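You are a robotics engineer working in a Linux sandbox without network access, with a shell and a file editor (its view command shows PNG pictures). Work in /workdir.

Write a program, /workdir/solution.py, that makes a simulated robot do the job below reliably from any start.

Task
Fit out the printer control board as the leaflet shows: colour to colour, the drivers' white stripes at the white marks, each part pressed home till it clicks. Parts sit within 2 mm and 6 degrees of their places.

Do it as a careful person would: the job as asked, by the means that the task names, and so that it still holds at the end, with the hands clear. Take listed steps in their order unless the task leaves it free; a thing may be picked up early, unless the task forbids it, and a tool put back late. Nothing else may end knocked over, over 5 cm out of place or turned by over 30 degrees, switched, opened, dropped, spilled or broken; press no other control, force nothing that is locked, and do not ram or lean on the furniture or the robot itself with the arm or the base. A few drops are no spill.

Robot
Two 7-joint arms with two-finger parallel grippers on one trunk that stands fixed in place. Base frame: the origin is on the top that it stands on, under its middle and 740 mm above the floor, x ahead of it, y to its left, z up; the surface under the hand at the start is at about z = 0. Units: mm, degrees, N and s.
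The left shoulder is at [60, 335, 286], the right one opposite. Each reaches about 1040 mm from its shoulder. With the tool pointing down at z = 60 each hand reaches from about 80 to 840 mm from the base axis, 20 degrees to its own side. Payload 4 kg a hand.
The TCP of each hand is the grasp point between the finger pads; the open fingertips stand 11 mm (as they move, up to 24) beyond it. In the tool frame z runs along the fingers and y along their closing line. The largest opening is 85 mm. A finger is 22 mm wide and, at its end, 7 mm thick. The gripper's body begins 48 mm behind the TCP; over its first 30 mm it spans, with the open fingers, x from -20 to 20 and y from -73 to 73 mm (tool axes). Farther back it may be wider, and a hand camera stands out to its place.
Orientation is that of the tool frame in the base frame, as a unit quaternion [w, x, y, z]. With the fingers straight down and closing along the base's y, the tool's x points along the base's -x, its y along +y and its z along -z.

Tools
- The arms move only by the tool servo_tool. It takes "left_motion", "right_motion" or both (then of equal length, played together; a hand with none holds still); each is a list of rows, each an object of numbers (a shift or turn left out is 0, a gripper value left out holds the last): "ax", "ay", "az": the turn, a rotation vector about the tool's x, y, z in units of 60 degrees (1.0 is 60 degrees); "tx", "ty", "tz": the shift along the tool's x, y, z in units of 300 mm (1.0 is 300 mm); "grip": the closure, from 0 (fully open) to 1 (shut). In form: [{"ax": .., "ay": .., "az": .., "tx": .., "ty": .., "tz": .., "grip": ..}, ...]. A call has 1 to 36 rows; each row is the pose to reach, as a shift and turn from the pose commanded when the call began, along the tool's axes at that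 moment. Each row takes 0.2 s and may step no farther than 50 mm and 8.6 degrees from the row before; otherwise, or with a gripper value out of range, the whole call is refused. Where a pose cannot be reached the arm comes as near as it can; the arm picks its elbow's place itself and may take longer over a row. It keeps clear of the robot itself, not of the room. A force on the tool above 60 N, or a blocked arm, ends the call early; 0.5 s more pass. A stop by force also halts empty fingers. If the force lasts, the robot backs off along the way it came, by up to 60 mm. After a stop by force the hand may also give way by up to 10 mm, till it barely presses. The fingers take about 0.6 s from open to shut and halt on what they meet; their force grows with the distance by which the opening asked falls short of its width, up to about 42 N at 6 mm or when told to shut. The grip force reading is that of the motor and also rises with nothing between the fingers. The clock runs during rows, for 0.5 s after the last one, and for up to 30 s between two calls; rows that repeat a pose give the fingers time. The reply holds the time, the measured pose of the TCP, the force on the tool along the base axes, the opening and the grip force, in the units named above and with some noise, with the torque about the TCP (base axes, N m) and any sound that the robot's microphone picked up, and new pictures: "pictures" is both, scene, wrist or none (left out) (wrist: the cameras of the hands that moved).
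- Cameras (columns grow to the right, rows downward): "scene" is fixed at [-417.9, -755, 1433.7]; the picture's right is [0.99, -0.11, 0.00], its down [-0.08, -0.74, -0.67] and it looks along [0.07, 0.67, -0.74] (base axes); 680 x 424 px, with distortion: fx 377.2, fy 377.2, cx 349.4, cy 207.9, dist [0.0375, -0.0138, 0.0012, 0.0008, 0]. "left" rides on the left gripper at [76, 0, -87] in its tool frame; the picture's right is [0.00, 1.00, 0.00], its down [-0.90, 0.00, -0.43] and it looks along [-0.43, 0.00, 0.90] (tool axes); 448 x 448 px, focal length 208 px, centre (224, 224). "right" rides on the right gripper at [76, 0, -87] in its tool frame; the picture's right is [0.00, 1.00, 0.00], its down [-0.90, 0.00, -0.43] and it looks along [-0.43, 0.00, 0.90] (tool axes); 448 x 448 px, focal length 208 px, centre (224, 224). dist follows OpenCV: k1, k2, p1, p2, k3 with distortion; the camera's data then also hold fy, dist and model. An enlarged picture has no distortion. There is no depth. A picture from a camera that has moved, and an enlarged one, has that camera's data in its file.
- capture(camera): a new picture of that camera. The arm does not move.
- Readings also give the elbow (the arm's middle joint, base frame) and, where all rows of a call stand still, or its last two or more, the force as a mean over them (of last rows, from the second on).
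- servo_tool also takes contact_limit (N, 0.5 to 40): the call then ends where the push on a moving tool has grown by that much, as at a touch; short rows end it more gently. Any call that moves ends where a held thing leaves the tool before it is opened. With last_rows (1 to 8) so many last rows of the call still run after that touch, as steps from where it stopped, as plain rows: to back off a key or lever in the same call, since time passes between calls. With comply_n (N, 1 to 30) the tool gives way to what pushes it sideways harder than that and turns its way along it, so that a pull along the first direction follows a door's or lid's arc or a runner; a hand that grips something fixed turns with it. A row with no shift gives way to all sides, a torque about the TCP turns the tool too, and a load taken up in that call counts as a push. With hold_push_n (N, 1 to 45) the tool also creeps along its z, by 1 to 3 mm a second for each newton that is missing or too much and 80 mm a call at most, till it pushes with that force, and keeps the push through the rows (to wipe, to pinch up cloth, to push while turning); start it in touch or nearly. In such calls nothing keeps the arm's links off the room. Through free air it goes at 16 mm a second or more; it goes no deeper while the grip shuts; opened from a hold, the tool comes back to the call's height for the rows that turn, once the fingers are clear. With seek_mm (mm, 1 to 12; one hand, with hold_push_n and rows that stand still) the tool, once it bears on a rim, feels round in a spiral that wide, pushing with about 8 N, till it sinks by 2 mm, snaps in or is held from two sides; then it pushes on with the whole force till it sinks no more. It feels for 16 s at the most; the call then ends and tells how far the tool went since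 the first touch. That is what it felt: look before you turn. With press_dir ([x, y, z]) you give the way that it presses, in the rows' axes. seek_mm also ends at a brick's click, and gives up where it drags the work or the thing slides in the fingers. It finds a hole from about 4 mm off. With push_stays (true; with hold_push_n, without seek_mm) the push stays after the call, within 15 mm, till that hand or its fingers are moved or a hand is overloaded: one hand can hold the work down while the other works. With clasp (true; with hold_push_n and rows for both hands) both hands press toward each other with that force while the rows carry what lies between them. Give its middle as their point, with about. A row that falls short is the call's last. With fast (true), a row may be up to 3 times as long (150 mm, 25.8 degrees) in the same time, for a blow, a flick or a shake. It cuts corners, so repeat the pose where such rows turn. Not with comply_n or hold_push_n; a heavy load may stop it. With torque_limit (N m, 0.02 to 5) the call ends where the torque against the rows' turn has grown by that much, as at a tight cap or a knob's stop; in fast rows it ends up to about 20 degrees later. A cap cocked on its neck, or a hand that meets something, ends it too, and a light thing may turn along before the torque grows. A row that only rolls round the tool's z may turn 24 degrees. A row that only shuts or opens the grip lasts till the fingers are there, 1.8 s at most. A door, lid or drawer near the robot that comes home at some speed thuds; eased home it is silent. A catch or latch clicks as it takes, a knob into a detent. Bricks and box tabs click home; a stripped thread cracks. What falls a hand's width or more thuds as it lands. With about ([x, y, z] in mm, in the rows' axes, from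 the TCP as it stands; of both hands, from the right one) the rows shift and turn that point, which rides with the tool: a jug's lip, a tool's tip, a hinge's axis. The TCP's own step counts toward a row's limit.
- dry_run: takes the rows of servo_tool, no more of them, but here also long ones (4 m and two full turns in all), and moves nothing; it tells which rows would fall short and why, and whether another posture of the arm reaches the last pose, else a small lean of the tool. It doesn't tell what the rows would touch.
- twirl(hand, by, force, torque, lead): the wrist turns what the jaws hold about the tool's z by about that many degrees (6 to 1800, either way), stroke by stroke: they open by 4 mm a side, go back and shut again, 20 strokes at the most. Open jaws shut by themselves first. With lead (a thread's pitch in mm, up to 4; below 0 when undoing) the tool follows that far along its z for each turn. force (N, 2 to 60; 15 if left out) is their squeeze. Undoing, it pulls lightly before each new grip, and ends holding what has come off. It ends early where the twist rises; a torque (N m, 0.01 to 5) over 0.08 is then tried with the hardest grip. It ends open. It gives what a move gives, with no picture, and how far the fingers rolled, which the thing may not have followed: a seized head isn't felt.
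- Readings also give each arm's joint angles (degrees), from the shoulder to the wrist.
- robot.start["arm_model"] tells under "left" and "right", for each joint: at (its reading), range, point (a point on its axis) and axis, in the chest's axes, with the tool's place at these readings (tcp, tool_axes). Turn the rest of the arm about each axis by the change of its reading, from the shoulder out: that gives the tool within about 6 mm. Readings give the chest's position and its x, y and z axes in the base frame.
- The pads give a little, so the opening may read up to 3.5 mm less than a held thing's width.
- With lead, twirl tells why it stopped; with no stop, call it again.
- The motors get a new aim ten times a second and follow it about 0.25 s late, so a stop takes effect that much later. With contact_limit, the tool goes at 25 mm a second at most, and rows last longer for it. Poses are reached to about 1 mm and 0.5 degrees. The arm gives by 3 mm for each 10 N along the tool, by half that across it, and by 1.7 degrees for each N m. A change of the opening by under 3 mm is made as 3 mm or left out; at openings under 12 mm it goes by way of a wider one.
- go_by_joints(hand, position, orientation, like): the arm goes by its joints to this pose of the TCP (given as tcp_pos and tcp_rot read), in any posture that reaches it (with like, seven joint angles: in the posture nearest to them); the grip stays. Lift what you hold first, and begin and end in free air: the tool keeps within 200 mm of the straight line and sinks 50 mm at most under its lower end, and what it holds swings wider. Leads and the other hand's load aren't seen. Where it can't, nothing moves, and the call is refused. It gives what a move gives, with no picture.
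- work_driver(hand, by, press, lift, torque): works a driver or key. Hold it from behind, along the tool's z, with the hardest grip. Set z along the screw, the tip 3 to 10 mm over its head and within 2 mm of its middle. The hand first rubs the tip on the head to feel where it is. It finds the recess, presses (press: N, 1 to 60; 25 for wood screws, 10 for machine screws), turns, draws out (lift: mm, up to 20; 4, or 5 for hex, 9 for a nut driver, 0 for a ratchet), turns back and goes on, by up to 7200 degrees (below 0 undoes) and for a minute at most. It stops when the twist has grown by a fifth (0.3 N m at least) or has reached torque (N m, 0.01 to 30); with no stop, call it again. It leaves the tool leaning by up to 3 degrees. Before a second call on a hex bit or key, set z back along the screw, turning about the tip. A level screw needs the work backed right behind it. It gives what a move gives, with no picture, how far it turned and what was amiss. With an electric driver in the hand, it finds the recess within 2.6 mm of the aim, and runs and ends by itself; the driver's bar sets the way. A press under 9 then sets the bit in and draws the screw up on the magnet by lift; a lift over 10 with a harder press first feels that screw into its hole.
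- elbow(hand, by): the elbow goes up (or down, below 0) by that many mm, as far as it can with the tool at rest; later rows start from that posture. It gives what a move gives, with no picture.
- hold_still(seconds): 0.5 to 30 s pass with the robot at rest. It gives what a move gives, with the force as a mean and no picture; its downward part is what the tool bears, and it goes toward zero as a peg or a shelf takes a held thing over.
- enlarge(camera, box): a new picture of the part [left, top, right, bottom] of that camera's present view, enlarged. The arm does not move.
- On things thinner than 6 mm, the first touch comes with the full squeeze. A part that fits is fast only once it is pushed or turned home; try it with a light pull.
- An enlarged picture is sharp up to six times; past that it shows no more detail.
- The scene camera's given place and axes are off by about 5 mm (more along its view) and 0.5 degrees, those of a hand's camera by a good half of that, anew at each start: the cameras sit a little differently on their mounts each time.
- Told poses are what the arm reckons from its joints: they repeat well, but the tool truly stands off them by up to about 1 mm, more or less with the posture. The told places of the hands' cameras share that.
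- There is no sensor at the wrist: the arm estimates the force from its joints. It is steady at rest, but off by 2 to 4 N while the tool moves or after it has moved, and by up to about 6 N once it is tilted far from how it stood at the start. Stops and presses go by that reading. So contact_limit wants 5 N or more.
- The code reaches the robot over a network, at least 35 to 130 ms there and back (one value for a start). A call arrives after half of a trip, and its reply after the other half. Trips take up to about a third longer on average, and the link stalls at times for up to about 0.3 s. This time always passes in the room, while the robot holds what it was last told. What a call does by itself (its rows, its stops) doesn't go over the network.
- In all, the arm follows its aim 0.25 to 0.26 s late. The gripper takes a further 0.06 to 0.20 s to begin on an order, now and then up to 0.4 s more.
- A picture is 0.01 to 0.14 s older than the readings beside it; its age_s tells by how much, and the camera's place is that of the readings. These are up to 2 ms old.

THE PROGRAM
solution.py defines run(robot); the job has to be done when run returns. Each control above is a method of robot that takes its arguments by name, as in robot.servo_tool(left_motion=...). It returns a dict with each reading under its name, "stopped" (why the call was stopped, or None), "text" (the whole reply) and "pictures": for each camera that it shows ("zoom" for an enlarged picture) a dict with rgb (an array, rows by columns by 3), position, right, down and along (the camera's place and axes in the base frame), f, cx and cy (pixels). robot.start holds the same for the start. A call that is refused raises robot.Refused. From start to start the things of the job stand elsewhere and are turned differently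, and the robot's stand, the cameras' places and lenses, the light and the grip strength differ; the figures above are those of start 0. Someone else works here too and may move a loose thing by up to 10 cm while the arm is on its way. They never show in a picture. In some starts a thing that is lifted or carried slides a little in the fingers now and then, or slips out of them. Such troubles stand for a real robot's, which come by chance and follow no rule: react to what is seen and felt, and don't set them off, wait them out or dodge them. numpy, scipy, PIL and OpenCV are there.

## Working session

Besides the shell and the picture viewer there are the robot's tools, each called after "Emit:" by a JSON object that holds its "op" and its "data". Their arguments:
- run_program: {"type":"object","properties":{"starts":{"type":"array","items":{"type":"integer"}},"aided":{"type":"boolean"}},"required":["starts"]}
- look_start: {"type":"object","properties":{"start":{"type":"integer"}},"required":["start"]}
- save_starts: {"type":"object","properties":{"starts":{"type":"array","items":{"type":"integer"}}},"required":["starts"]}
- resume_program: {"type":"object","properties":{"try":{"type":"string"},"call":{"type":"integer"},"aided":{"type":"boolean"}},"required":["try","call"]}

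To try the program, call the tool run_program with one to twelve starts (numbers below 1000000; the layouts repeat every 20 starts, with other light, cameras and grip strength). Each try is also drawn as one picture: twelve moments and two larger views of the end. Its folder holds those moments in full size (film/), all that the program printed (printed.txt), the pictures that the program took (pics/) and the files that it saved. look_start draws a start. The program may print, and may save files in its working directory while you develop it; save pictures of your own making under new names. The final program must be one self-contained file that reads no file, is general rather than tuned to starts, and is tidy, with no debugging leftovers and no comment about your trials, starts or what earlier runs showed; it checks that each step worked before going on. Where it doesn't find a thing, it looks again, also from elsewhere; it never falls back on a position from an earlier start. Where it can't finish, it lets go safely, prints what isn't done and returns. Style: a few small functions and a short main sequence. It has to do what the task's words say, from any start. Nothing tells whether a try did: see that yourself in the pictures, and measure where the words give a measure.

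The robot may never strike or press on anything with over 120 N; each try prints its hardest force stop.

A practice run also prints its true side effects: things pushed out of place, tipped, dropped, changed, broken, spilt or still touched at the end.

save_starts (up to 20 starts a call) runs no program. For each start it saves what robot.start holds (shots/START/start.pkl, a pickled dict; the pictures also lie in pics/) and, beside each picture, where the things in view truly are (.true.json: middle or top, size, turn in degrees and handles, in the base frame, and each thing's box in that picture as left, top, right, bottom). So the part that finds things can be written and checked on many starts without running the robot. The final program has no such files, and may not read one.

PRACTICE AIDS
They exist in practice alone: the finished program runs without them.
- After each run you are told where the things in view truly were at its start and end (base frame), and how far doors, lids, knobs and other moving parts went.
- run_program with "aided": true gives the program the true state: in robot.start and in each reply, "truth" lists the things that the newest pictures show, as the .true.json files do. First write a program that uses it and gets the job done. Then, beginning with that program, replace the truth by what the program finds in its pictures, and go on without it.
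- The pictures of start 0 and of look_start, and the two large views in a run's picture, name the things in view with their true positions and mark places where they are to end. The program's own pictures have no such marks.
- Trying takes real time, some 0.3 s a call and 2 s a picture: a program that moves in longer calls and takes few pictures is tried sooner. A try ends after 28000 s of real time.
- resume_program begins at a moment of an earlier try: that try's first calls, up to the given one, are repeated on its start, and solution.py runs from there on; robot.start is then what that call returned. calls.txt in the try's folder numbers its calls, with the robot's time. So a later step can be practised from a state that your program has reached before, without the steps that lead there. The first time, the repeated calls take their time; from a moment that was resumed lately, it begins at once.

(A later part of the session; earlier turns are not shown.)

```bash
cd /workdir; cat src/a_geom.py src/b_shapes.py
```

```text
import contextlib
import functools
import itertools
import re

import cv2
import numpy as np
from scipy.optimize import least_squares
from scipy.spatial import KDTree
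from scipy.spatial.transform import Rotation


# ---------------------------------------------------------------- poses (4 x 4 matrices, mm and degrees)

def pose(at=(0, 0, 0), turn=(0, 0, 0)):
    """A pose from a place and a rotation vector."""
    T = np.eye(4)
    T[:3, :3] = cv2.Rodrigues(np.radians(np.array(turn, float)))[0]
    T[:3, 3] = at
    return T


def turn_of(T):
    return Rotation.from_matrix(T[:3, :3]).as_rotvec(degrees=True)


def inv(T):
    out = np.eye(4)
    out[:3, :3] = T[:3, :3].T
    out[:3, 3] = -T[:3, :3].T @ T[:3, 3]
    return out


def apply(T, points):
    return np.asarray(points, float) @ T[:3, :3].T + T[:3, 3]


def shifted(T, by):
    return pose(by) @ T


def gap(A, B):
    """Distance and angle between two poses."""
    return np.linalg.norm(A[:3, 3] - B[:3, 3]), np.linalg.norm(turn_of(inv(A) @ B))


def wrap(angle):
    return (angle + 180) % 360 - 180


def unit(v):
    return v / np.maximum(np.linalg.norm(v, axis=-1, keepdims=True), 1e-9)


# ---------------------------------------------------------------- shapes of the things

UP = np.array([0, 0, 1.0])


class Shape:
    """A body as boxes, with points along the edges that a camera can see of it."""

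    def __init__(self, spacing=0.8):
        self.spacing = spacing
        self.boxes = np.zeros((0, 2, 3))
        self.edges = np.zeros((0, 13))  # point, tangent, the two faces' normals, rounding
        self.skins = []  # corners, normal (of a flat patch), whether it has the part's colour

    def line(self, a, b, n1, n2, radius=0.0):
        length = np.linalg.norm(b - a)
        count = int(np.clip(round(length / self.spacing) - 1, 1, 40))
        s = (np.arange(count)[:, None] + 1) / (count + 1)
        rest = np.r_[(b - a) / length, n1, n2, radius]
        self.edges = np.vstack([self.edges, np.c_[a + s * (b - a), np.tile(rest, (count, 1))]])

    def box(self, x, y, z, size, coloured=False, radius=0.0, edges="all"):
        """A box with its middle at x, y, from z upward; edges: 'all', 'upper', 'top' or None."""
        half = np.array(size, float) / 2
        mid = np.array([x, y, z + half[2]])
        self.boxes = np.concatenate([self.boxes, [[mid - half, mid + half]]])
        if coloured is not None:
            self.skins.append((corners(self.boxes[-1:]), None, coloured))
        E = np.eye(3)
        for (i, j, k), sj, sk in itertools.product(((0, 1, 2), (1, 2, 0), (2, 0, 1)), (-1, 1), (-1, 1)):
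            n1, n2 = sj * E[j], sk * E[k]
            if edges and (n1 + n2)[2] >= {"all": -1, "upper": 0, "top": 1}[edges]:
                at = mid + (n1 + n2) * (half - radius)
                self.line(at - E[i] * (half - radius), at + E[i] * (half - radius), n1, n2, radius)

    def patch(self, mid, size, normal=UP, coloured=False):
        """A rectangle of another colour on a face."""
        mid, normal = np.array(mid, float), np.array(normal, float)
        u, v = (np.eye(3)[i] * size[k] / 2 for k, i in enumerate(np.flatnonzero(normal == 0)))
        ring = [mid - u - v, mid + u - v, mid + u + v, mid - u + v]
        self.skins.append((np.array(ring), normal, coloured))
        for a, b in zip(ring, ring[1:] + ring[:1]):
            self.line(a, b, normal, normal)

    def circle(self, x, y, z, r):
        """A disc of another colour on a top face."""
        a = np.linspace(0, 2 * np.pi, int(2 * np.pi * r / self.spacing), endpoint=False)
        out, up = np.c_[np.cos(a), np.sin(a), 0 * a], np.tile(UP, (len(a), 1))
        self.skins.append((out * r + [x, y, z], UP, False))
        self.edges = np.vstack([self.edges, np.c_[out * r + [x, y, z], np.cross(up, out), up, up, 0 * a]])


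def corners(boxes):
    return boxes[:, list(itertools.product((0, 1), repeat=3)), np.arange(3)].reshape(-1, 3)


def driver_shape(colour):
    s = Shape()
    for x in (-6.35, 6.35):
        s.box(x, 0, 6, (2.54, 20.32, 2.5))
        for i in range(8):
            s.box(x, (i - 3.5) * 2.54, 0, (0.8, 0.8, 6), coloured=None)
    s.box(0, 0, 8.5, (15.24, 20.32, 1.6), True, 0.1)
    s.patch((0, 8.45, 10.12), (14.6, 3))
    s.patch((0, -2, 10.12), (8.1, 8.1), coloured=colour == "yellow")  # the gold pad
    return s


def heatsink_shape():
    s = Shape(1.0)
    s.box(0, 0, 0, (13, 13, 2), None)
    for x, y in itertools.product((-5.5, -1.83, 1.83, 5.5), repeat=2):
        s.box(x, y, 2, (2, 2, 10), None, edges="upper" if max(abs(x), abs(y)) > 5 else "top")
    s.skins.append((corners(np.array([[(-6.3, -6.3, 0), (6.3, 6.3, 11.5)]])), None, True))
    return s


def fuse_shape():
    s = Shape(0.6)
    for y in (-4.65, 4.65):
        s.box(0, y, 0, (0.8, 5.2, 6.5))
    s.box(0, 0, 6.5, (5, 19, 12.5), True, 0.5)
    return s


def block_shape(poles):
    s = Shape()
    s.box(0, 0, 0, (5.08 * poles, 7, 8.5), True, 0.6)
    s.box(0, 0, 8, (5.08 * poles, 13, 12), True, 0.4)
    for x in (np.arange(poles) - (poles - 1) / 2) * 5.08:
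        s.circle(x, 0, 20.2, 1.9)
        s.patch((x, -6.7, 14), (3.2, 4), (0, -1, 0))
    return s


def radio_shape():
    s = Shape()
    s.box(0, 0, 0, (10, 3, 6.5), edges=None)
    s.box(0, 0, 6.5, (12, 6, 2.5), edges=None)
    s.box(0, 0, 9, (18, 24, 1.6), True, 0.2)
    s.box(0, 0, 10.6, (15, 16, 3.2), False, 0.3, "upper")
    return s


def fan_shape():
    s = Shape(1.5)
    s.box(0, 0, 0, (88, 44, 12), True)
    for side in (-1, 1):
        s.patch((side * 22, 0, 12.02), (39, 39))
        s.patch((side * 22, 0, -0.02), (39, 39), -UP)
        s.box(side * 53, 0, 0, (18, 14, 5), True, edges="top")
        s.box(side * 70, 0, 0, (12.5, 12.5, 7.9), None, edges=None)
        s.circle(side * 70, 0, 8, 8.7)
        ring = s.skins.pop()[0]
        s.skins.append((np.vstack([ring, ring * [1, 1, 0]]), None, True))
        s.circle(side * 70, 0, 8.02, 3.9)
    return s


PCB, RIM, HOLDER = 14.6, 23.05, 16.5
DRIVER_PLACES = {"red": -42, "green": -14, "blue": 14, "yellow": 42}
SOCKETS = [(colour, x + d, 28, (4.7, 22.9), (2.7, 20.9)) for colour, x in DRIVER_PLACES.items() for d in (-6.35, 6.35)] + [
    ("green", -64, -30, (25, 11.7), (22.5, 9.15)), ("orange", -28, -30, (19.9, 11.7), (17.4, 9.15)),
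    ("red", 4, -30, (6.9, 20.7), (3.1, 16.9)), ("blue", 30, -30, (6.9, 20.7), (3.1, 16.9)),
    (None, 64, -30, (14.3, 7.3), (12.1, 5.1))]


def board_shape():
    s = Shape(2.0)
    s.box(0, 0, 0, (220, 150, 8), None, edges=None)
    s.box(0, 0, 8, (170, 110, PCB - 8), None, edges="top")
    for colour, x, y, outer, mouth in SOCKETS:
        s.box(x, y, PCB, (*outer, RIM - PCB), colour, edges="upper")
        s.patch((x, y, RIM), mouth, coloured=colour)
    for x in DRIVER_PLACES.values():
        s.patch((x, 43.5, PCB), (16.1, 3.1))
        s.box(x, 7, PCB, (5, 5, 6.3), None, edges=None)
        s.circle(x, 7, 21, 2.65)
    for side in (-1, 1):
        s.box(side * 70, 28, PCB, (13, 13, 25.8), None, edges=None)
        s.box(side * 70, 28, 40.6, (6.5, 6.5, 9.9), None, edges=None)
        s.circle(side * 70, 28, 40.55, 6.6)
        s.circle(side * 70, 28, 50.55, 2.5)
        s.circle(side * 80, 50, 16.5, 2.5)
        s.circle(side * 80, -50, 16.5, 2.5)
    s.box(-72, -4, PCB, (12, 12, 6.9), None, edges="upper")
    s.box(79, -4, PCB, (12, 9, 3.25), None, edges="top")
    s.box(0, -7, PCB, (14, 14, 1.3), None, edges="top")
    return s


def tray_shape(holders):
    """A wooden parts board with its black holders."""
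    s = Shape(3.0)
    s.box(0, 0, 0, (170, 220, 8), edges="top")
    for x, y, size in holders:
        s.box(x, y, 8, (*size, HOLDER - 8), edges="top")
    return s


BOARD = board_shape()
TRAYS = [tray_shape([(x, y, (8, 17)) for x in (-40, 40) for y in (-75, -25)]),
         tray_shape([(60, -70, (8.1, 22)), (20, -70, (8.1, 22)), (-45, -75, (27.5, 14.2)), (-45, -20, (22.4, 14.2)), (40, -18, (17.2, 10.2))])]
SIDES = [(0, 0, 0), (180, 0, 0), (90, 0, 0), (-90, 0, 0), (0, 90, 0), (0, -90, 0)]


class Part:
    """A part: its shape, its seat on the board, and where it is believed to be."""

    def __init__(self, colour, kind, shape, seat, travel, body, axes, turns, rests):
        self.name, self.colour, self.kind, self.shape = f"{colour} {kind}", colour, kind, shape
        self.seat = pose(seat)
        self.travel = travel  # from the mouth of its socket to home
        self.body = np.array([(-body[0] / 2, -body[1] / 2, body[2]), (body[0] / 2, body[1] / 2, body[3])])  # where it is gripped
        self.axes = axes  # along which the fingers may close on it, the better first
        self.turns = [pose(turn=(0, 0, a)) for a in range(0, 360, 360 // turns)]  # turns that leave it the same
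        self.rests = [pose(turn=turn) for turn in rests]  # the ways it can lie
        points = corners(shape.boxes)
        self.middle = (points.min(0) + points.max(0)) / 2
        self.radius = np.linalg.norm(points - self.middle, axis=1).max()
        self.top = points[:, 2].max()
        self.T, self.last_seen = None, None  # its pose while it lies loose; where to look for it first
        self.inserted = self.clicked = self.done = False
        self.proud = self.presses = 0  # how high it stands over home; how often it has been pressed
        self.failed_grasps = []

    def centre(self):
        return apply(self.T, self.middle)

    def lose(self, near):
        self.T, self.last_seen, self.inserted, self.done = None, np.r_[near[:2], 12], False, False


def leaflet_parts():
    """The parts in the order of the leaflet's steps."""
    drivers = [Part(c, "driver", driver_shape(c), (x, 28, RIM - 6), 6, (15.24, 20.32, 6, 10.1), (1, 0), 1, SIDES)
               for c, x in DRIVER_PLACES.items()]
    heatsinks = [Part(c, "heatsink", heatsink_shape(), (x, 26, RIM + 4.1), 0, (13, 13, 0, 12), (1, 0), 4, SIDES[:3])
                 for c, x in DRIVER_PLACES.items()]
    fuses = [Part(c, "fuse", fuse_shape(), (x, -30, RIM - 6.5), 6.5, (5, 19, 6.5, 19), (1, 0), 2, SIDES[:3] + SIDES[4:5])
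             for c, x in (("red", 4), ("blue", 30))]
    blocks = [Part(c, "terminal block", block_shape(poles), (x, -30, RIM - 8), 8, (5.08 * poles, 13, 8, 20), (0, 1), 1, SIDES)
              for c, x, poles in (("green", -64, 4), ("orange", -28, 3))]
    radio = Part("purple", "radio module", radio_shape(), (64, -30, RIM - 6.5), 6.5, (18, 24, 6.5, 10.6), (1, 0), 2,
                 SIDES[:2] + [(41, 0, 0), (0, 66, 0)])
    fan = Part("teal", "fan bridge", fan_shape(), (0, 28, 40.6), 10, (88, 44, 0, 12), (1,), 2, SIDES[:1])
    return drivers + heatsinks + fuses + blocks + [radio, fan]
```

```bash
cd /workdir; cat src/c_vision.py src/d_find.py
```

```text
# ---------------------------------------------------------------- pictures

# hue range and least saturation, once the table is made grey
COLOURS = {"red": (-18, 9, 0.25), "orange": (10, 27, 0.58), "wood": (22, 42, 0.25), "yellow": (41, 66, 0.35),
           "green": (78, 150, 0.2), "teal": (161, 195, 0.28), "blue": (200, 238, 0.25), "purple": (246, 300, 0.2)}


def table_white(rgb):
    """The colour of the grey table: the commonest pale colour in a wide picture."""
    pixels = cv2.blur(np.asarray(rgb, np.float32), (5, 5))[::3, ::3].reshape(-1, 3)
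    pixels = pixels[(pixels.min(1) > 50) & (pixels.min(1) > 0.65 * pixels.max(1))]
    tint = pixels / pixels.mean(1, keepdims=True)
    white = np.median(tint, axis=0)
    for width in (0.08, 0.04, 0.03):
        white = np.average(tint, axis=0, weights=np.exp(-((tint - white) ** 2).sum(1) / width ** 2) + 1e-9)
    return white


def hidden(points, eye, boxes, slack=0.1):
    """Which points do the boxes hide from the eye (all in the boxes' frame)?"""
    ray = eye - points
    ray = np.where(np.abs(ray) < 1e-6, 1e-6, ray)[:, None]
    a, b = (boxes[:, 0] + slack - points[:, None]) / ray, (boxes[:, 1] - slack - points[:, None]) / ray
    near, far = np.minimum(a, b).max(2), np.maximum(a, b).min(2)
    return ((near < far) & (far > 0) & (near < 1)).any(1)


class View:
    """A picture with its camera's pose T, and the bodies that stand in the way."""

    def __init__(self, picture, T, white, blockers=()):
        self.rgb, self.T, self.blockers = np.asarray(picture["rgb"]), T, list(blockers)
        self.white = white
        self.f, self.c = picture["f"], np.array([picture["cx"], picture["cy"]]) - 0.5
        self.soft = cv2.GaussianBlur(self.rgb.astype(np.float32), (0, 0), 0.8)
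        self.hsv = cv2.cvtColor(self.soft / white.astype(np.float32), cv2.COLOR_RGB2HSV)

    def project(self, points):
        p = (points - self.T[:3, 3]) @ self.T[:3, :3]
        return self.c + self.f * p[..., :2] / np.maximum(p[..., 2:], 1)

    def ray(self, uv):
        return unit(np.insert((np.asarray(uv) - self.c) / self.f, 2, 1, axis=-1) @ self.T[:3, :3].T)

    def on_plane(self, uv, z):
        ray = self.ray(uv)
        return self.T[:3, 3] + ray * (z - self.T[2, 3]) / np.minimum(ray[..., 2:], -0.05)

    def pixel_size(self, point):
        return (point - self.T[:3, 3]) @ self.T[:3, 2] / self.f

    def inside(self, uv, margin=0):
        return ((uv >= margin) & (uv <= np.array(self.rgb.shape[1::-1]) - 1 - margin)).all(-1)

    def shows(self, points):
        seen = self.inside(self.project(points), 4)
        for boxes, B in self.blockers:
            seen &= ~hidden(apply(inv(B), points), apply(inv(B), self.T[:3, 3]), boxes)
        return seen

    def mask(self, colour):
        """From 0 to 1, how surely each pixel has this colour."""
        low, high, saturation = COLOURS[colour]
        hue, sat, value = cv2.split(self.hsv)
        within = (high - low) / 2 - np.abs(wrap(hue - (low + high) / 2))
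        strength = sat * value - (24 if colour == "wood" else 12)
        return np.clip(np.minimum.reduce([within / 4, (sat - saturation) / 0.12, strength / 6]) + 0.5, 0, 1)

    def clear(self):
        """1 where the hand's own fingers are not in the way."""
        v, u = np.mgrid[4:self.rgb.shape[0]:8, 4:self.rgb.shape[1]:8]
        boxes, B = self.blockers[0]
        eye, far = self.T[:3, 3], self.T[:3, 3] + 200 * self.ray(np.c_[u.ravel(), v.ravel()])
        free = ~hidden(apply(inv(B), far), apply(inv(B), eye), boxes, slack=-4)
        return cv2.resize(free.reshape(u.shape).astype(np.float32), self.rgb.shape[1::-1], interpolation=cv2.INTER_NEAREST)

    def ridges(self):
        """The pixels that lie on edges, and their weights."""
        gx, gy = (cv2.Sobel(self.soft, -1, *d) / 4 for d in ((1, 0), (0, 1)))
        v, u = np.nonzero(cv2.Canny((4 * gx).astype(np.int16), (4 * gy).astype(np.int16), 12, 24, L2gradient=True))
        return np.c_[u, v], np.clip((np.hypot(gx[v, u], gy[v, u]).max(1) - 3) / 8, 0, 1)

    def from_above(self, image, centre, half, step, z):
        """The image laid on the level z: rows run along the base's x, columns along its y."""
        x, y = np.mgrid[-half:half:step, -half:half:step]
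        return sample(image, self.project(np.stack([x + centre[0], y + centre[1], 0 * x + z], -1)), cv2.BORDER_CONSTANT)

    def outline(self, shape, T):
        """The edge points of a shape that show in this view: body points, pixels, normals in the picture."""
        eye = apply(inv(T), self.T[:3, 3])
        core, tangent, n1, n2, radius = np.split(shape.edges, [3, 6, 9, 12], axis=1)
        ray = unit(eye - core)
        f1, f2 = (ray * n1).sum(1), (ray * n2).sum(1)
        side = unit(np.cross(ray, tangent))
        side *= np.sign((side * (n1 + n2)).sum(1))[:, None]
        points = core + radius * np.where((np.minimum(f1, f2) > 0)[:, None], unit(n1 + n2), side)
        keep = np.flatnonzero((np.maximum(f1, f2) > 0.05) & self.shows(apply(T, points)))
        keep = keep[~hidden((core + radius * (n1 + n2))[keep], eye, shape.boxes)]
        uv = self.project(apply(T, points[keep]))
        along = self.project(apply(T, points[keep] + 0.1 * tangent[keep])) - uv
        return points[keep], uv, unit(along)[:, ::-1] * [1, -1]

    def find_edges(self, uv, normal, reach):
        """For each edge point, how far along its normal the picture has an edge, and a weight."""
        if not len(uv):
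            return np.zeros(0), np.zeros(0)
        s = np.arange(-2 * reach - 3, 2 * reach + 4) / 2
        line = uv[:, None] + s[:, None] * normal[:, None]
        along = normal[:, None, ::-1] * [1.2, -1.2]
        colour = sum(sample(self.soft, line + k * along) for k in (-1, 0, 1)) / 3
        step, s = np.linalg.norm(colour[:, 2:] - colour[:, :-2], axis=2), s[2:-2]
        peak = (step[:, 1:-1] >= step[:, :-2]) & (step[:, 1:-1] >= step[:, 2:])
        k = np.argmax(peak * np.sqrt(step[:, 1:-1]) * np.exp(-0.5 * (s / reach) ** 2), axis=1)
        a, b, c = (step[np.arange(len(k)), k + d] for d in range(3))
        offset = s[k] + np.clip(0.25 * (a - c) / np.minimum(a - 2 * b + c, -1e-3), -0.25, 0.25)
        return offset, peak.any(1) * np.clip((b - 2) / 6, 0, 1)

    def paint(self, shape, T, origin=0, scale=1, size=None, colour=True):
        """Where a shape would show this colour (True: a part's own; "any": any at all)."""
        canvas = np.zeros(size or self.rgb.shape[:2], np.uint8)
        eye = apply(inv(T), self.T[:3, 3])
        layers = [(np.abs(eye[2] - ring[:, 2].mean()) if normal is None else -1, i) for i, (ring, normal, _) in enumerate(shape.skins)
                  if normal is None or (eye - ring[0]) @ normal > 0]
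        for _, i in sorted(layers, reverse=True):
            ring, _, paint = shape.skins[i]
            uv = np.round((self.project(apply(T, ring)) - origin) * scale * 16).astype(np.int32)
            cv2.fillConvexPoly(canvas, cv2.convexHull(uv), int(colour in ("any", paint)), cv2.LINE_8, 4)
        return canvas


def sample(image, uv, border=cv2.BORDER_REPLICATE):
    uv = uv.astype(np.float32)
    return cv2.remap(image, uv[..., 0], uv[..., 1], cv2.INTER_LINEAR, borderMode=border)


def nudged(T, x, pivot, axes=np.eye(3)):
    """The pose T, shifted by x[:3] and turned by x[3:] about the pivot, along the given axes."""
    return pose(pivot + axes @ x[:3], axes @ x[3:]) @ pose(-pivot) @ T


def fit(shape, T, views, spread, prior=None, axes=np.eye(3), reaches=(5, 3, 2, 2)):
    """Refine a pose by the shape's edges; spread tells how far it may lie from the prior (3 shifts, 3 turns)."""
    prior = T if prior is None else prior
    middle = shape.edges[:, :3].mean(0)
    pivot = apply(prior, middle)
    x = np.r_[axes.T @ (apply(T, middle) - pivot), axes.T @ turn_of(T @ inv(prior))]
    for reach in reaches:
        found = []
        for view in views:
            points, uv, normal = view.outline(shape, nudged(prior, x, pivot, axes))
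            offset, weight = view.find_edges(uv, normal, reach)
            found.append((view, points, uv + offset[:, None] * normal, normal, weight))

        def misses(x):
            T = nudged(prior, x, pivot, axes)
            return np.concatenate([((view.project(apply(T, p)) - uv) * n).sum(1) for view, p, uv, n, _ in found])

        slope = np.stack([misses(x + 0.01 * e) - misses(x) for e in np.eye(6)], 1) / 0.01
        stiffness = np.diag(4 / np.square(spread, dtype=float))
        for _ in range(4):
            miss = misses(x)
            weight = np.concatenate([f[4] for f in found]) / (1 + (miss / (0.3 * reach)) ** 2) ** 2
            x = x - np.linalg.solve(slope.T * weight @ slope + stiffness, slope.T @ (weight * miss) + stiffness @ x)
    return nudged(prior, x, pivot, axes)


def edge_match(shape, T, views):
    """The share of the shape's visible edge points that lie on edges of the pictures."""
    hits = []
    for view in views:
        offset, weight = view.find_edges(*view.outline(shape, T)[1:], 3)
        hits.append(weight * np.exp(-0.5 * (offset / 0.8) ** 2))
    hits = np.concatenate(hits)
    return hits.sum() / (len(hits) + 5)


def edges_explained(shape, T, views):
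    """The share of the pictures' edges within the shape's outline that the shape accounts for."""
    hits = total = 0
    for view in views:
        uv, weight = view.ridges
        within = cv2.dilate(view.paint(shape, T, colour="any"), np.ones((5, 5)))[uv[:, 1], uv[:, 0]] * view.clear[uv[:, 1], uv[:, 0]]
        _, at, normal = view.outline(shape, T)
        if len(at):
            distance, nearest = KDTree(at).query(uv[within > 0])
            off = np.abs(((uv[within > 0] - at[nearest]) * normal[nearest]).sum(1))
            hits += weight[within > 0] @ ((off < 1.8) & (distance < 2 + shape.spacing / view.pixel_size(T[:3, 3])))
        total += weight @ within
    return hits / (total + 5)


def search(shape, T, view, span, turns=(0,), axis=UP, depths=(0,)):
    """The pose whose edges match best: within span mm across the view, among the turns about the axis and the depths."""
    pivot = apply(T, shape.edges[:, :3].mean(0))
    size = view.pixel_size(pivot)
    gx, gy = (cv2.Sobel(view.soft, -1, *d) / 4 for d in ((1, 0), (0, 1)))
    pad = int(span / size) + 2
    maps = [np.linalg.norm(gx * np.cos(a) + gy * np.sin(a), axis=2) for a in np.arange(12) * np.pi / 12]
    maps = np.array([cv2.GaussianBlur(np.pad(np.sqrt(np.minimum(m, 50)), pad + 1), (0, 0), 0.8) for m in maps])
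    du, dv = np.mgrid[-pad:pad + 1:1 + pad // 25, -pad:pad + 1:1 + pad // 25].reshape(2, -1)
    best = (0, T)
    for turn, depth in itertools.product(turns, depths):
        tried = nudged(T, np.r_[depth * unit(pivot - view.T[:3, 3]), axis * turn], pivot)
        _, uv, normal = view.outline(shape, tried)
        every = slice(None, None, 1 + len(uv) // 500)
        u, v = np.round(uv[every].T).astype(int) + pad + 1
        way = np.round(np.arctan2(normal[every, 1], normal[every, 0]) * 12 / np.pi).astype(int) % 12
        score = maps[way, v + dv[:, None], u + du[:, None]].sum(1) / (len(u) + 5)
        k = np.argmax(score)
        if score[k] > best[0]:
            best = (score[k], shifted(tried, view.T[:3, :2] @ [du[k], dv[k]] * size))
    return best[1]


# ---------------------------------------------------------------- finding things in pictures

def spot_board(view):
    """A rough pose of the control board from the pattern of its coloured sockets, and how well that matches."""
    centre, half, step = view.T[:2, 3], 500, 2.5
    maps = {colour: np.minimum(cv2.GaussianBlur(view.from_above(view.mask(colour), centre, half, step, RIM), (0, 0), 1.5), 0.4)
            for colour in ("red", "green", "blue", "yellow", "orange")}
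    best = (0, None)
    for yaw in range(0, 360, 3):
        total = 0
        for colour, x, y, _, mouth in SOCKETS[:-1]:
            for at in {(x, y - mouth[1] / 2), (x, y + mouth[1] / 2)}:
                dx, dy, _ = np.round(apply(pose(turn=(0, 0, yaw)), (*at, 0)) / step).astype(int)
                total = total + maps[colour][40 + dx:dx - 40, 40 + dy:dy - 40] / (0.4 * 24)
        i, j = np.unravel_index(np.argmax(total), total.shape)
        if total[i, j] > best[0]:
            best = (total[i, j], pose((*(centre - half + step * np.array([i + 40, j + 40])), 0), (0, 0, yaw)))
    return best



def mosaic(views, images, centre, half, step, z):
    """The mean of the images, laid on the level z."""
    clear = [view.from_above(view.clear, centre, half, step, z) for view in views]
    total = sum(c * view.from_above(image, centre, half, step, z) for c, view, image in zip(clear, views, images))
    return total / np.maximum(sum(clear), 1)


def spot_trays(views, centre):
    """The poses of the two wooden parts boards: first as rectangles, then told apart and turned by their holders."""
    half, step = 560, 2.5
    wood = mosaic(views, [view.mask("wood") for view in views], centre, half, step, 8)
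    grid = np.insert(np.mgrid[-64:65, -64:65].transpose(1, 2, 0) * step, 2, 0, axis=2)
    beyond = [(np.abs(grid @ pose(turn=(0, 0, yaw))[:3, :2]) - (85, 110)).max(2) for yaw in range(0, 180, 2)]
    scores = np.array([cv2.filter2D(wood, -1, (b < 0) / (b < 0).sum() - 0.3 * (np.abs(b - 6) < 6) / (np.abs(b - 6) < 6).sum(),
                                    borderType=cv2.BORDER_CONSTANT) for b in beyond])
    found = []
    while len(found) < 2 and scores.max() > 0.45:
        k, i, j = np.unravel_index(np.argmax(scores), scores.shape)
        scores[:, max(i - 60, 0):i + 60, max(j - 60, 0):j + 60] = 0
        T = pose((*(centre[:2] - half + step * np.array([i, j])), 0), (0, 0, 2 * k))
        found.append(fit(tray_shape([]), T, views, (5, 5, 0.1, 0.05, 0.05, 3), reaches=(4, 3, 2)))

    def holders_seen(shape, T):
        tops = apply(T, corners(shape.boxes[1:]).reshape(-1, 8, 3)[:, 1::2] * 0.8 + shape.boxes[1:].mean(1)[:, None] * 0.2)
        return -sample(wood, (tops[..., 1::-1] - centre[1::-1] + half) / step).mean()

    choices = [[max(((shape, T @ pose(turn=(0, 0, a))) for a in (0, 180)), key=lambda c: holders_seen(*c))
                for shape, T in zip(shapes, found)] for shapes in (TRAYS, TRAYS[::-1])]
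    return max(choices, key=lambda trays: sum(holders_seen(*tray) for tray in trays))


def meet(eyes, rays):
    """The point nearest to the rays from these eyes."""
    across = np.eye(3) - rays[..., None] * rays[..., None, :]
    return np.linalg.solve(across.sum(-3) + 1e-9 * np.eye(3), (across @ eyes[..., None]).sum(-3))[..., 0]


def spot_leaflet(views):
    """The slanted leaflet as a body, from the print that several views show of it; None if it is not seen."""
    sift, marks, points = cv2.SIFT_create(contrastThreshold=0.02), [], [np.zeros((0, 3))]
    for view in views:
        keys, looks = sift.detectAndCompute(cv2.cvtColor(view.rgb, cv2.COLOR_RGB2GRAY), view.clear.astype(np.uint8))
        if len(keys) > 1:
            marks.append((view.T[:3, 3], view.ray(cv2.KeyPoint_convert(keys)), looks))
    for (a, rays_a, looks_a), (b, rays_b, looks_b) in itertools.combinations(marks, 2):
        pairs = np.array([(rays_a[m.queryIdx], rays_b[m.trainIdx]) for m in cv2.BFMatcher(crossCheck=True).match(looks_a, looks_b)])
        normal, p = np.cross(pairs[:, 0], pairs[:, 1]), meet(np.array([a, b]), pairs)
        points.append(p[(np.abs(unit(normal) @ (b - a)) < 2) & (np.linalg.norm(normal, axis=1) > 0.15) & (np.abs(p[:, 2] - 150) < 120)])
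    points, best = np.vstack(points), []
    for yaw in range(360 if len(points) else 0):
        T = pose(turn=(0, 0, yaw)) @ pose(turn=(54, 0, 0))
        local = points @ T[:3, :3]
        near = np.abs(local[:, 2] - local[:, 2, None]) < 4
        if near.sum(1).max() > len(best):
            best, slant = local[near[np.argmax(near.sum(1))]], T
    if len(best) < 15:
        return None
    (low, _, _), (_, _, face), (high, _, _) = np.percentile(best, [5, 50, 95], axis=0)
    foot = -face / np.tan(np.radians(54))
    return np.array([[(min(low, high - 420), foot, face - 30), (max(high, low + 420), foot + 335, face + 4)]]), slant


class Glimpse:
    """The small piece of a view in which a part may lie; the mask holds its colour, and which pixels count."""

    def __init__(self, view, mask, point, radius):
        self.view, self.scale = view, 16 * view.pixel_size(point) / radius
        self.origin = view.project(point) - 32 / self.scale
        uv = np.mgrid[:64, :64][::-1].transpose(1, 2, 0) / self.scale + self.origin
        self.colour, self.counts = cv2.split(sample(cv2.GaussianBlur(mask, (0, 0), 0.35 / self.scale), uv, cv2.BORDER_CONSTANT))

    def overlap(self, shape, T):
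        """How well the shape's colour covers that of the picture, for each shift (none at 10, 10)."""
        body = self.view.paint(shape, T, self.origin + 9.67 / self.scale, 3 * self.scale, (132, 132))
        body = cv2.resize(body.astype(np.float32), (44, 44), interpolation=cv2.INTER_AREA)
        both, around, painted = (cv2.matchTemplate(image, pattern, cv2.TM_CCORR) for image, pattern in (
            (self.colour, body), (self.colour ** 2, cv2.dilate(np.ceil(body), np.ones((9, 9)))), (self.counts, body ** 2)))
        return both / (np.maximum(painted, 0.3 * (body ** 2).sum()) + around - both + 1)


def recognise(part, point, views, masks, turns):
    """The best pose of a part near this point among the given turns, and a score from 0 to 1."""
    glimpses = [Glimpse(view, mask, point, part.radius) for view, mask in zip(views, masks)]
    eyes, tried = np.array([view.T[:3, 3] for view in views]), []
    for R in turns:
        T = pose(point) @ R @ pose(-part.middle)
        peaks = [cv2.minMaxLoc(g.overlap(part.shape, T))[1::2] for g in glimpses]
        rays = np.array([g.view.ray(g.origin + (np.array(at) + 22) / g.scale) for g, (_, at) in zip(glimpses, peaks)])
        tried.append((np.mean([value for value, _ in peaks]), shifted(T, meet(eyes, rays) - point)))
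    tried.sort(key=lambda t: -t[0])
    best, starts = (0, None), []
    for value, T in tried:
        if value < max(0.35, tried[0][0] - 0.12) or len(starts) == 8:
            break
        if all(gap(T, other)[1] > 25 for other in starts):
            starts.append(T)
            T = fit(part.shape, T, views, (3, 3, 3, 6, 6, 12), reaches=(7, 5, 3, 2, 2))
            best = max(best, (likeness(part, T, views, masks) + 0.02 * (T[2, 2] > 0.95), T), key=lambda b: b[0])
    return best


def likeness(part, T, views, masks):
    """From 0 to 1, how well colour and edges agree with the part at this pose."""
    cover = [Glimpse(view, mask, apply(T, part.middle), part.radius).overlap(part.shape, T)[10, 10] for view, mask in zip(views, masks)]
    return (np.mean(cover) + edge_match(part.shape, T, views) + edges_explained(part.shape, T, views)) / 3


def resting_turns(part):
    return [pose(turn=(0, 0, yaw)) @ rest for rest in part.rests for yaw in np.arange(0, 360, min(12, 250 / part.radius))]


def any_turns(part):
    turns = Rotation.random(2000 // len(part.turns), random_state=0).as_rotvec(degrees=True)
    return resting_turns(part) + [pose(turn=turn) for turn in turns]


def colour_spots(stations, centre, half, size):
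    """Places where each station (a list of views with their masks) sees a blob, the strongest first."""
    step, levels = 2.0, (6, 14, 22, 30, 38)

    def seen(station, z):
        layer = np.max([view.from_above(mask, centre, half, step, z) for view, mask in station], axis=0)
        return cv2.GaussianBlur(layer, (0, 0), size / 3 / step)

    blobs = np.array([np.sqrt(np.prod([seen(station, z) for station in stations], axis=0)) for z in levels])
    spots, (x, y) = [], np.mgrid[-half:half:step, -half:half:step]
    while len(spots) < 6 and blobs.max() > 0.12:
        k, i, j = np.unravel_index(np.argmax(blobs), blobs.shape)
        spots.append(np.array([centre[0] + x[i, j], centre[1] + y[i, j], levels[k]]))
        blobs[:, np.hypot(x - x[i, j], y - y[i, j]) < 1.4 * size] = 0
    return spots
```

```bash
cd /workdir; cat src/e_arm.py src/f_grasp.py
```

```text
# ---------------------------------------------------------------- arms

DOWN = pose(turn=(0, 180, 0))
MOUNT = pose((76.35, 0, -87), (0, -25.5, 0)) @ pose(turn=(0, 0, 90))
TABLE_CLEAR = 68


class Setback(Exception):
    """A step did not work; the caller looks again and retries."""


def tool_pose(at, yaw, lean=(0, 0, 0)):
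    """The tool pointing down, leaned (about y: above 0 lifts the camera), then turned about the vertical."""
    return pose(at, (0, 0, yaw)) @ pose(turn=lean) @ DOWN


def yaw_of(T):
    """The turn of tool poses about the vertical."""
    return np.degrees(np.arctan2(-T[..., 1, 0] - T[..., 0, 1], T[..., 1, 1] - T[..., 0, 0]))


def lean_of(T):
    return np.degrees(np.arccos(np.clip(-T[..., 2, 2], -1, 1)))


def tip_length(width):
    """How far the fingertips stand beyond the TCP."""
    return np.interp(width, [0, 12, 17, 25, 34, 51, 68, 85], [24.1, 24.5, 24.4, 24, 23.2, 20.8, 16.8, 11])


def hand_boxes(width):
    """The hand as boxes in the tool frame; the first four are the fingers."""
    t, w = tip_length(width), width / 2
    boxes = []
    for s in (-1, 1):
        boxes += [[(-11, s * w, t - 38), (11, s * (w + 7), t)], [(-8, s * (w + 7), t - 44), (8, s * (w + 14), t - 6)]]
    for s in (-1, 1):
        boxes += [[(-16, s * w, t - 58), (16, s * (w + 28), t - 39)], [(-19, s * w / 2, t - 76), (19, s * (w + 42), t - 58)]]
    boxes += [[(-20, -73, -110), (20, 73, -48)], [(-55, -40, -150), (40, 40, -86)], [(40, -16, -130), (102, 16, -83)],
              [(40, -46, -185), (85, 46, -135)], [(-48, -48, -360), (48, 48, -150)]]
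    return np.sort(np.array(boxes, float), axis=1)


def clearance(boxes, T, bodies, shifts=np.zeros((1, 3))):
    """For each shift of the boxes at pose T, their least gap (below 0: overlap) to the bodies, up to 10 mm."""
    least = np.full(len(shifts), 10.0)
    mid, half = boxes.mean(1), (boxes[:, 1] - boxes[:, 0]) / 2
    for others, B in bodies:
        rel = inv(B) @ T
        A = rel[:3, :3].T
        crossed = (A[:, None, [1, 2, 0]] * np.eye(3)[:, [2, 0, 1]] - A[:, None, [2, 0, 1]] * np.eye(3)[:, [1, 2, 0]]).reshape(9, 3)
        axes = unit(np.vstack([np.eye(3), A, crossed[np.linalg.norm(crossed, axis=1) > 0.05]])).T
        apart = (apply(rel, mid) @ axes)[:, None] - others.mean(1) @ axes
        span = (half @ np.abs(A @ axes))[:, None] + (others[:, 1] - others[:, 0]) / 2 @ np.abs(axes)
        moves = shifts @ B[:3, :3] @ axes
        near = (np.abs(apart) - span - np.abs(moves).max(0)).max(2) < 10
        if near.any():
            least = np.minimum(least, (np.abs(apart[near] + moves[:, None]) - span[near]).max(2).min(1))
    return least


def between(stations, step, turn):
    """Poses along stations given as (x, y, z, yaw, lean vector), at most step and turn apart."""
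    poses = []
    for a, b in zip(stations, stations[1:]):
        d = b - a
        count = int(np.ceil(max(np.linalg.norm(d[:3]) / step, np.linalg.norm(d[3:]) / turn, 1e-6)))
        poses += [tool_pose(s[:3], s[3], s[4:]) for s in a + d * np.arange(1, count + 1)[:, None] / count]
    return poses


def station(T):
    return np.r_[T[:3, 3], yaw_of(T), turn_of(pose(turn=(0, 0, -yaw_of(T))) @ T @ DOWN)]


class Arm:
    """One arm with its hand and camera."""

    def __init__(self, robot, side):
        self.robot, self.side = robot, side
        start = robot.start
        points = np.array(start["arm_model"][side]["point"]) + start["chest position"]
        self.shoulder = points[1]
        self.upper, self.fore = np.linalg.norm(points[3] - points[1]), np.linalg.norm(points[5] - points[3])
        self.hand = np.linalg.norm(np.array(start["arm_model"][side]["tcp"]) + start["chest position"] - points[5])
        self.mirror = 1 if start["arm_model"][side]["axis"][0][2] > 0 else -1
        self.columns = [(self.shoulder[:2], 190), (self.shoulder[:2] * [1, -1], 190), (np.array(start["chest position"][:2]), 130)]
        self.sag = 0.0  # how far the fingertips truly stand below their told height
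        self.grasp = self.held = None  # what the hand holds, and its pose in the tool's frame
        self.working_on, self.parked = None, False
        self.read(start)
        self.aim = self.home = self.tool
        self.mount = MOUNT
        self.lens = start["pictures"][side]
        self.white = table_white(self.lens["rgb"])

    def read(self, reply):
        w, x, y, z = reply[self.side + "_tcp_rot"]
        self.tool = pose(reply[self.side + "_tcp_pos"], Rotation.from_quat([x, y, z, w]).as_rotvec(degrees=True))
        self.tool[2, 3] -= self.sag
        self.width = reply[self.side + "_grip_width"]
        self.force = np.array(reply[self.side + "_wrist_force"])
        self.joints = np.array(reply[self.side + "_joint angles"])
        self.elbow = np.array(reply[self.side + "_elbow"])
        self.reply = reply
        for sound in re.findall(r"snap|\bpop", str(reply.get("heard", ""))):
            if self.working_on:
                self.working_on.clicked = sound == "snap"

    def rows(self, poses):
        rows, last = [], np.zeros(3)
        for T in poses:
            step = inv(self.aim) @ T
            turn = turn_of(step)
            turn = min((turn, turn - 360 * unit(turn)), key=lambda option: np.linalg.norm(option - last))
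            rows.append(dict(zip(("tx", "ty", "tz", "ax", "ay", "az"), map(float, np.r_[step[:3, 3] / 300, turn / 60]))))
            last = turn
        return rows

    def send(self, poses, opening=None, **options):
        rows = self.rows(poses)
        if opening is not None:
            rows = [dict(row, grip=float(np.clip(1 - opening / 85, 0, 1))) for row in rows]
        self.read(self.robot.servo_tool(**{self.side + "_motion": rows}, **options))
        self.aim = self.tool if self.reply["stopped"] else poses[-1]

    def play(self, poses, opening=None, **options):
        """Run the tool through these poses in free air; True if nothing stopped it."""
        for i in range(0, len(poses), 20):
            length = gap(self.aim, poses[i:i + 20][-1])[0]
            self.send(poses[i:i + 20], opening, **options)
            distance, angle = gap(self.aim, self.tool)
            error = np.r_[(self.tool - self.aim)[:3, 3], turn_of(self.tool @ inv(self.aim))]
            self.aim = nudged(self.aim, error if distance > 1 or angle > 1 else error / 4, self.aim[:3, 3])
            if self.reply["stopped"] or distance > 3 + 0.012 * length or angle > 2:
                return False
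        return True

    def move(self, T, step=40.0, settle=0, **options):
        """Go straight to a pose near by."""
        a, b = station(self.aim), station(T)
        b[3] = a[3] + wrap(b[3] - a[3])
        return self.play(between([a, b], step, 8) + [T] * settle, **options)

    def grip(self, opening):
        self.send([self.aim], opening)

    def check_hold(self):
        if self.width < self.grasp.width - 6:
            part, self.grasp = self.grasp.part, None
            part.lose(self.tool[:3, 3])
            raise Setback(f"the {part.name} slipped out")

    def boxes(self):
        """The hand and what it holds."""
        if not self.grasp:
            return hand_boxes(self.width)
        points = apply(self.held, corners(self.grasp.part.shape.boxes))
        return np.concatenate([hand_boxes(self.grasp.width), [[points.min(0), points.max(0)]]])

    def wrist(self, T):
        """From the shoulder to the wrist."""
        return T[..., :3, 3] - self.hand * T[..., :3, 2] - self.shoulder

    def highest_elbow(self, T):
        d, ahead = np.linalg.norm(self.wrist(T), axis=-1, keepdims=True), unit(self.wrist(T))
        along = (d * d + self.upper ** 2 - self.fore ** 2) / (2 * d)
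        return along * ahead + np.sqrt(np.maximum(self.upper ** 2 - along ** 2, 0)) * unit(UP - ahead[..., 2:] * ahead)

    def strain(self, T):
        """0 where the arm reaches these poses with ease, 1 and more where it cannot."""
        d = np.linalg.norm(self.wrist(T), axis=-1)
        bend = np.degrees(np.arccos(np.clip((unit(self.wrist(T) - self.highest_elbow(T)) * T[..., :3, 2]).sum(-1), -1, 1)))
        crowding = [room - np.linalg.norm(T[..., :2, :] @ point - column, axis=-1) for column, room in self.columns
                    for point in ((0, 0, 0, 1), (0, 0, -150, 1), (0, 0, -300, 1), (60, 0, -110, 1))]
        return np.max([0 * d, (300 - d) / 45, (d - 660) / 55, (bend - 90) / 22, np.max(crowding, axis=0) / 60], axis=0)

    def winding(self, T):
        """The tool's yaw from the arm's own heading; the last joint allows about 0 to 360 degrees of it."""
        return (yaw_of(T) - np.degrees(np.arctan2(self.wrist(T)[..., 1], self.wrist(T)[..., 0]))) % 360

    def awkwardness(self, T):
        lean, strain = lean_of(T), self.strain(T)
        cost = (lean / 50) ** 2 + 1.5 * strain + np.maximum(0, np.abs(self.winding(T) - 180) - 140) / 80
        return np.where((lean > 63) | (strain > 1), np.inf, cost)

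    def shortfall(self, poses):
        """Why the arm could not run through these poses, or None."""
        return self.robot.dry_run(**{self.side + "_motion": self.rows(poses[:36])}).get(self.side + " hand would fall short")

    def reaches(self, T):
        why = self.shortfall([T])
        return not why or "another posture of the arm reaches" in why

    def over(self, T, extra=0):
        """The pose T, raised till the hand and its load are higher than all on the trays and the board."""
        return shifted(T, max(0, TABLE_CLEAR + extra - apply(T, corners(self.boxes()))[:, 2].min()) * UP)

    def routes(self, T, bodies):
        """Ways to T that rise over the things on the table, cross and come down."""
        a, b = station(self.aim), station(T)
        short = wrap(b[3] - a[3])
        wound = self.mirror * self.joints[6] - wrap(self.winding(self.aim) + short - self.winding(T))
        turns = sorted((short, short - np.sign(short) * 360), key=lambda turn: max(abs(wound + turn), 172))
        for extra, upright, turn in itertools.product((0, 70, 150), (False, True), turns):
            b[3] = a[3] + turn
            a2, b2 = a.copy(), b.copy()
            a2[2], b2[2] = self.over(self.aim, extra)[2, 3], self.over(T, extra)[2, 3]
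            a3, b3 = (s * [1, 1, 1, 1, 0, 0, 0] for s in (a2, b2))
            cross = [a2, a3, b3, b2] if upright else [a2, b2]
            if all(clearance(self.boxes(), P, bodies)[0] > 8 for P in between(cross, 40, 15)):
                yield [a] + cross + [b.copy()]

    def travel(self, T, bodies, opening=None):
        """Go to T without touching the bodies, from a posture with the elbow well up."""
        if self.parked or (self.elbow - self.shoulder - self.highest_elbow(self.tool))[2] < -110:
            self.change_posture(T)
        for fresh in (False, True):
            for stations in itertools.islice(self.routes(T, bodies), 8):
                if not self.shortfall(between(stations, 150, 35)):
                    if self.play(between(stations, 42, 8) + [T], opening=opening) and (gap(T, self.tool)[0] < 1 or self.move(T)):
                        return
                    raise Setback(f"the {self.side} arm was stopped on its way")
            if not fresh:
                self.change_posture(T)
        raise Setback(f"the {self.side} arm finds no way")

    def heading(self, T):
        x, y, _ = T[:3, 3] - self.shoulder
        return np.degrees(np.arctan2(y, x))

    def swing(self, heading, distance, height, winding):
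        """High over the table, go by the joints into the plain elbow-up posture; True if that worked."""
        self.move(shifted(self.aim, (0, 0, max(0, 230 - self.aim[2, 3]))))
        goal = tool_pose(apply(pose((*self.shoulder[:2], 0), (0, 0, heading)), (distance, 0, height)), heading + winding)
        like = [self.mirror * heading, 20, 0, 95, 0, 65, self.mirror * np.clip(winding - 180, -170, 170)]
        x, y, z, w = Rotation.from_matrix(goal[:3, :3]).as_quat().tolist()
        try:
            self.read(self.robot.go_by_joints(hand=self.side, position=goal[:3, 3].tolist(), orientation=[w, x, y, z],
                                              like=np.array(like).tolist()))
        except self.robot.Refused:
            return False
        self.aim, self.parked = self.tool, False
        return not self.reply["stopped"]

    def change_posture(self, T):
        self.swing(self.heading(T), np.clip(np.linalg.norm((T[:3, 3] - self.shoulder)[:2]), 330, 480), 260, self.winding(T))

    def park(self, bodies):
        """Wait high up near the own shoulder, a little outward of where the hand stood at the start."""
        heading = self.heading(self.home) + 40 * np.sign(self.shoulder[1])
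        at = apply(pose((*self.shoulder[:2], 0), (0, 0, heading)), (250, 0, 450))
        if np.linalg.norm(at - self.tool[:3, 3]) > 20 and not self.swing(heading, 250, 450, 180):
            self.travel(tool_pose(at, heading + 180), bodies)
        self.parked = True

    def viewpoint(self, target, distance, yaw, lean=0, above=10):
        """The tool pose that shows the target from that distance, so many degrees above the picture's middle."""
        T = tool_pose((0, 0, 0), yaw, (0, lean, 0))
        a = np.radians(above)
        return shifted(T, target - apply(T @ self.mount, distance * np.array([0, -np.sin(a), np.cos(a)])))

    def view(self, picture):
        """A view from the present pose; the picture's axes tell the tool's turn more finely than the readings."""
        axes = Rotation.from_matrix(np.array([picture[k] for k in ("right", "down", "along")]).T).as_matrix()
        self.tool = self.tool.copy()
        self.tool[:3, :3] = axes @ MOUNT[:3, :3].T
        return View(picture, self.tool @ self.mount, self.white, [(self.boxes()[:9], self.tool)])

    def wide(self):
        return self.view(self.robot.capture(camera=self.side)["pictures"][self.side])

    def zoom(self, target, radius):
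        """An enlarged picture of a ball around the target."""
        x, y, z = apply(inv(self.tool @ self.mount), target)
        size = np.array(np.shape(self.lens["rgb"])[1::-1])
        half = np.clip(self.lens["f"] * radius * np.linalg.norm([x, y, z]) / z ** 2, size[0] / 12, size.min() / 2.05)
        u, v = np.clip(self.lens["f"] * np.array([x, y]) / z + [self.lens["cx"], self.lens["cy"]], half, size - half)
        box = [float(b) for b in (u - half, v - half, u + half, v + half)]
        return self.view(self.robot.enlarge(camera=self.side, box=box)["pictures"]["zoom"])



# ---------------------------------------------------------------- choosing a grasp

# the ways in which a hand can face a part: the part's axis along which it closes, and the tool's turn in the part's frame
AXES, FACINGS = map(np.array, zip(*[(axis, pose(turn=np.eye(3)[axis] * angle) @ tool_pose((0, 0, 0), flip + 90 * (axis == 0)))
                                    for axis, angle, flip in itertools.product((0, 1), range(0, 360, 5), (0, 180))]))


class Grasp:
    """How an arm holds a part (G: the tool in the part's frame) from a start pose to a goal: its seat, or a place to rest."""

    def __init__(self, arm, part, facing, start, goal, final, bodies):
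        """Choose where the pads lie on the part, so that they hold much of it and touch nothing else."""
        self.arm, self.part, self.facing, self.start, self.goal, self.final = arm, part, facing, start, goal, final
        self.axis, R = AXES[facing], FACINGS[facing]
        self.width = np.ptp(part.body[:, self.axis])
        self.spare = max(0, part.travel - 3.5) * final  # the fingers may have to let go so much too early
        spots, worth = pad_spots(part, facing)

        def gaps(T, margin):
            return clearance(hand_sweep(self.width, self.width + 2 * margin), T @ R, bodies, spots @ T[:3, :3].T)

        options, near_goal = [], gaps(shifted(goal, self.spare * UP), 2.5)
        worth = worth + 0.15 * ((gaps(goal, 2.5) if self.spare else near_goal) > 0.4)
        for margin, price in ((5, 0), (2, 0.15)):
            at_start = gaps(start, margin)
            total = worth - price + 0.04 * (np.minimum(at_start, 2.5) + np.minimum(near_goal, 2.5))
            total[np.minimum(at_start, near_goal) < 0.2] = -np.inf
            options.append((total.max(), np.argmax(total), margin, at_start[np.argmax(total)]))
        total, k, margin, room = max(options)
        self.G, self.opening, self.touch = shifted(R, spots[k]), self.width + 2 * margin, room < 1
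        self.cost = 3 * (1.35 - total)


@functools.lru_cache(maxsize=300)
def pad_spots(part, facing):
    """Places of the TCP in the part's frame, and from 0 to 1 how well the pads hold the part from each."""
    axis, R, middle = AXES[facing], FACINGS[facing][:3, :3], part.body.mean(0)
    size = np.ptp(part.body, axis=0)
    face = np.insert(np.mgrid[-11:12:2, -11:12:2].reshape(2, -1).T / 24, axis, 0, axis=1) * size
    x, _, z = (face @ R).T
    pad_end, area = tip_length(size[axis]) - 1.5, size.prod() / size[axis]
    u, v = np.mgrid[-14:14.1:1, pad_end - z.min() - 15:pad_end - z.min():0.4].reshape(2, -1)
    held = area * (np.clip(11 - np.abs(x + u[:, None]), 0, 1) * np.clip(pad_end + 0.3 - z - v[:, None], 0, 1)).mean(1)
    enough = held > min(8, area / 3)
    return (middle - np.c_[u, 0 * u, v] @ R.T)[enough], (np.sqrt(np.minimum(held / min(area, 120), 1)) - 0.012 * np.abs(u))[enough]


def hand_sweep(width, opening):
    """The room that the hand takes between two openings, with a margin round all but the fingers."""
    a, b = hand_boxes(width), hand_boxes(opening)
    boxes = np.stack([np.minimum(a[:, 0], b[:, 0]), np.maximum(a[:, 1], b[:, 1])], 1)
    boxes[4:] += [[-3], [3]]
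    return boxes


def camera_slant(T):
    """How far from straight down the hand's camera looks at the fingertips."""
    return np.degrees(np.arccos(np.clip(-T[..., 2, :3] @ unit((0, 0, 22) - MOUNT[:3, 3]), -1, 1)))


def grasp_options(arms, part, start, goals, final, floor=0):
    """(least cost, effort, arm, facing, goal) for all ways that suit the arms, the most promising first."""
    options, tools = [], shifted(FACINGS, part.body.mean(0)) @ pose((0, 0, -20))
    for arm in arms:
        effort = arm.awkwardness(start @ tools) + 0.2 * arm.parked + np.where(np.isin(AXES, part.axes), 0.4 * (AXES != part.axes[0]), np.inf)
        for failed in part.failed_grasps:
            effort += (failed.arm is arm) * (((failed.start @ failed.G)[:3, :3] * (start @ tools)[:, :3, :3]).sum((1, 2)) > 2.8)
        for goal in goals:
            both = effort + arm.awkwardness(goal @ tools) + final * (np.maximum(0, camera_slant(goal @ tools) - 36) / 25) ** 2
            options += [((both + floor)[k], both[k], arm, k, goal) for k in np.flatnonzero(both + floor < np.inf)]
    return sorted(options, key=lambda option: option[0])


def best_grasp(options, part, start, final, bodies, limit=np.inf):
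    """The cheapest grasp that costs less than the limit, or None."""
    best = None
    for least, effort, arm, facing, goal in options:
        if least >= limit:
            break
        grasp = Grasp(arm, part, facing, start, goal, final, bodies)
        grasp.cost += effort
        if grasp.cost < limit:
            best, limit = grasp, grasp.cost
    return best


def least_costs(part, T, bodies):
    """For each facing, what a grasp costs at the least for the part's lying there."""
    usable = (lean_of(T @ FACINGS) < 63) & np.isin(AXES, part.axes)
    return np.array([Grasp(None, part, k, T, T, False, bodies).cost - 0.1 if usable[k] else np.inf for k in range(len(AXES))])


def free_spots(bench, part):
    """On each tray, two places that lie far from all else."""
    spots, taken = [], np.vstack([apply(T, corners(boxes)) for boxes, T in bench.bodies(part)])
    for _, T in bench.trays:
        grid = apply(T, [(x, y, 8) for x in range(-65, 66, 10) for y in range(-90, 91, 10)])
        room = KDTree(taken[taken[:, 2] > 9, :2]).query(grid[:, :2])[0]
        for _ in range(2):
            spots.append(grid[np.argmax(np.minimum(room, 45) - 0.05 * np.linalg.norm(grid - T[:3, 3], axis=1))])
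            room[np.linalg.norm(grid - spots[-1], axis=1) < 80] = 0
    return spots


def resting_places(bench, part):
    """Poses in which the part would lie firm and free on a tray, each with its least costs."""
    bodies, spots = bench.bodies(part), free_spots(bench, part)
    for rest in part.rests:
        points = apply(rest @ pose(-part.middle), corners(part.shape.boxes))
        low = points[:, 2].min()
        if np.ptp(points[points[:, 2] < low + 0.2, :2], axis=0).min() > 2.9:
            lying = pose(-low * UP) @ rest @ pose(-part.middle)
            floor = least_costs(part, lying, [TABLE])
            for spot, yaw in itertools.product(spots, range(0, 360, 30)):
                if clearance(part.shape.boxes, pose(spot + 3 * UP, (0, 0, yaw)) @ lying, bodies)[0] > 2.5:
                    yield pose(spot, (0, 0, yaw)) @ lying, floor


def plan(bench, part):
    """The best grasp: straight to the seat, or else to a resting place from which the part is easier to fit."""
    arms, bodies, seats = bench.arms, bench.bodies(part), bench.seats(part)
    best = best_grasp(grasp_options(arms, part, part.T, seats, True), part, part.T, True, bodies)
    limit = best.cost - 1.5 if best else np.inf
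    if limit < 2:
        return best
    here, legs = least_costs(part, part.T, bodies), []
    for T, floor in resting_places(bench, part):
        there, onward = grasp_options(arms, part, part.T, [T], False, np.maximum(here, floor)), grasp_options(arms, part, T, seats, True, floor)
        unsolved = 14 - 2 * T[2, 2]
        legs += [(there, onward, onward[0][0] if onward else unsolved, unsolved, T)] if there else []
    for there, onward, least, unsolved, T in sorted(legs, key=lambda leg: leg[0][0][0] + leg[2])[:40]:
        first = best_grasp(there, part, part.T, False, bodies, limit - least)
        second = first and best_grasp(onward, part, T, True, bodies, limit - first.cost)
        if first and first.cost + (second.cost if second else unsolved) < limit:
            best, limit = first, first.cost + (second.cost if second else unsolved)
    if not best:
        raise Setback(f"there is no way to take the {part.name}")
    return best
```

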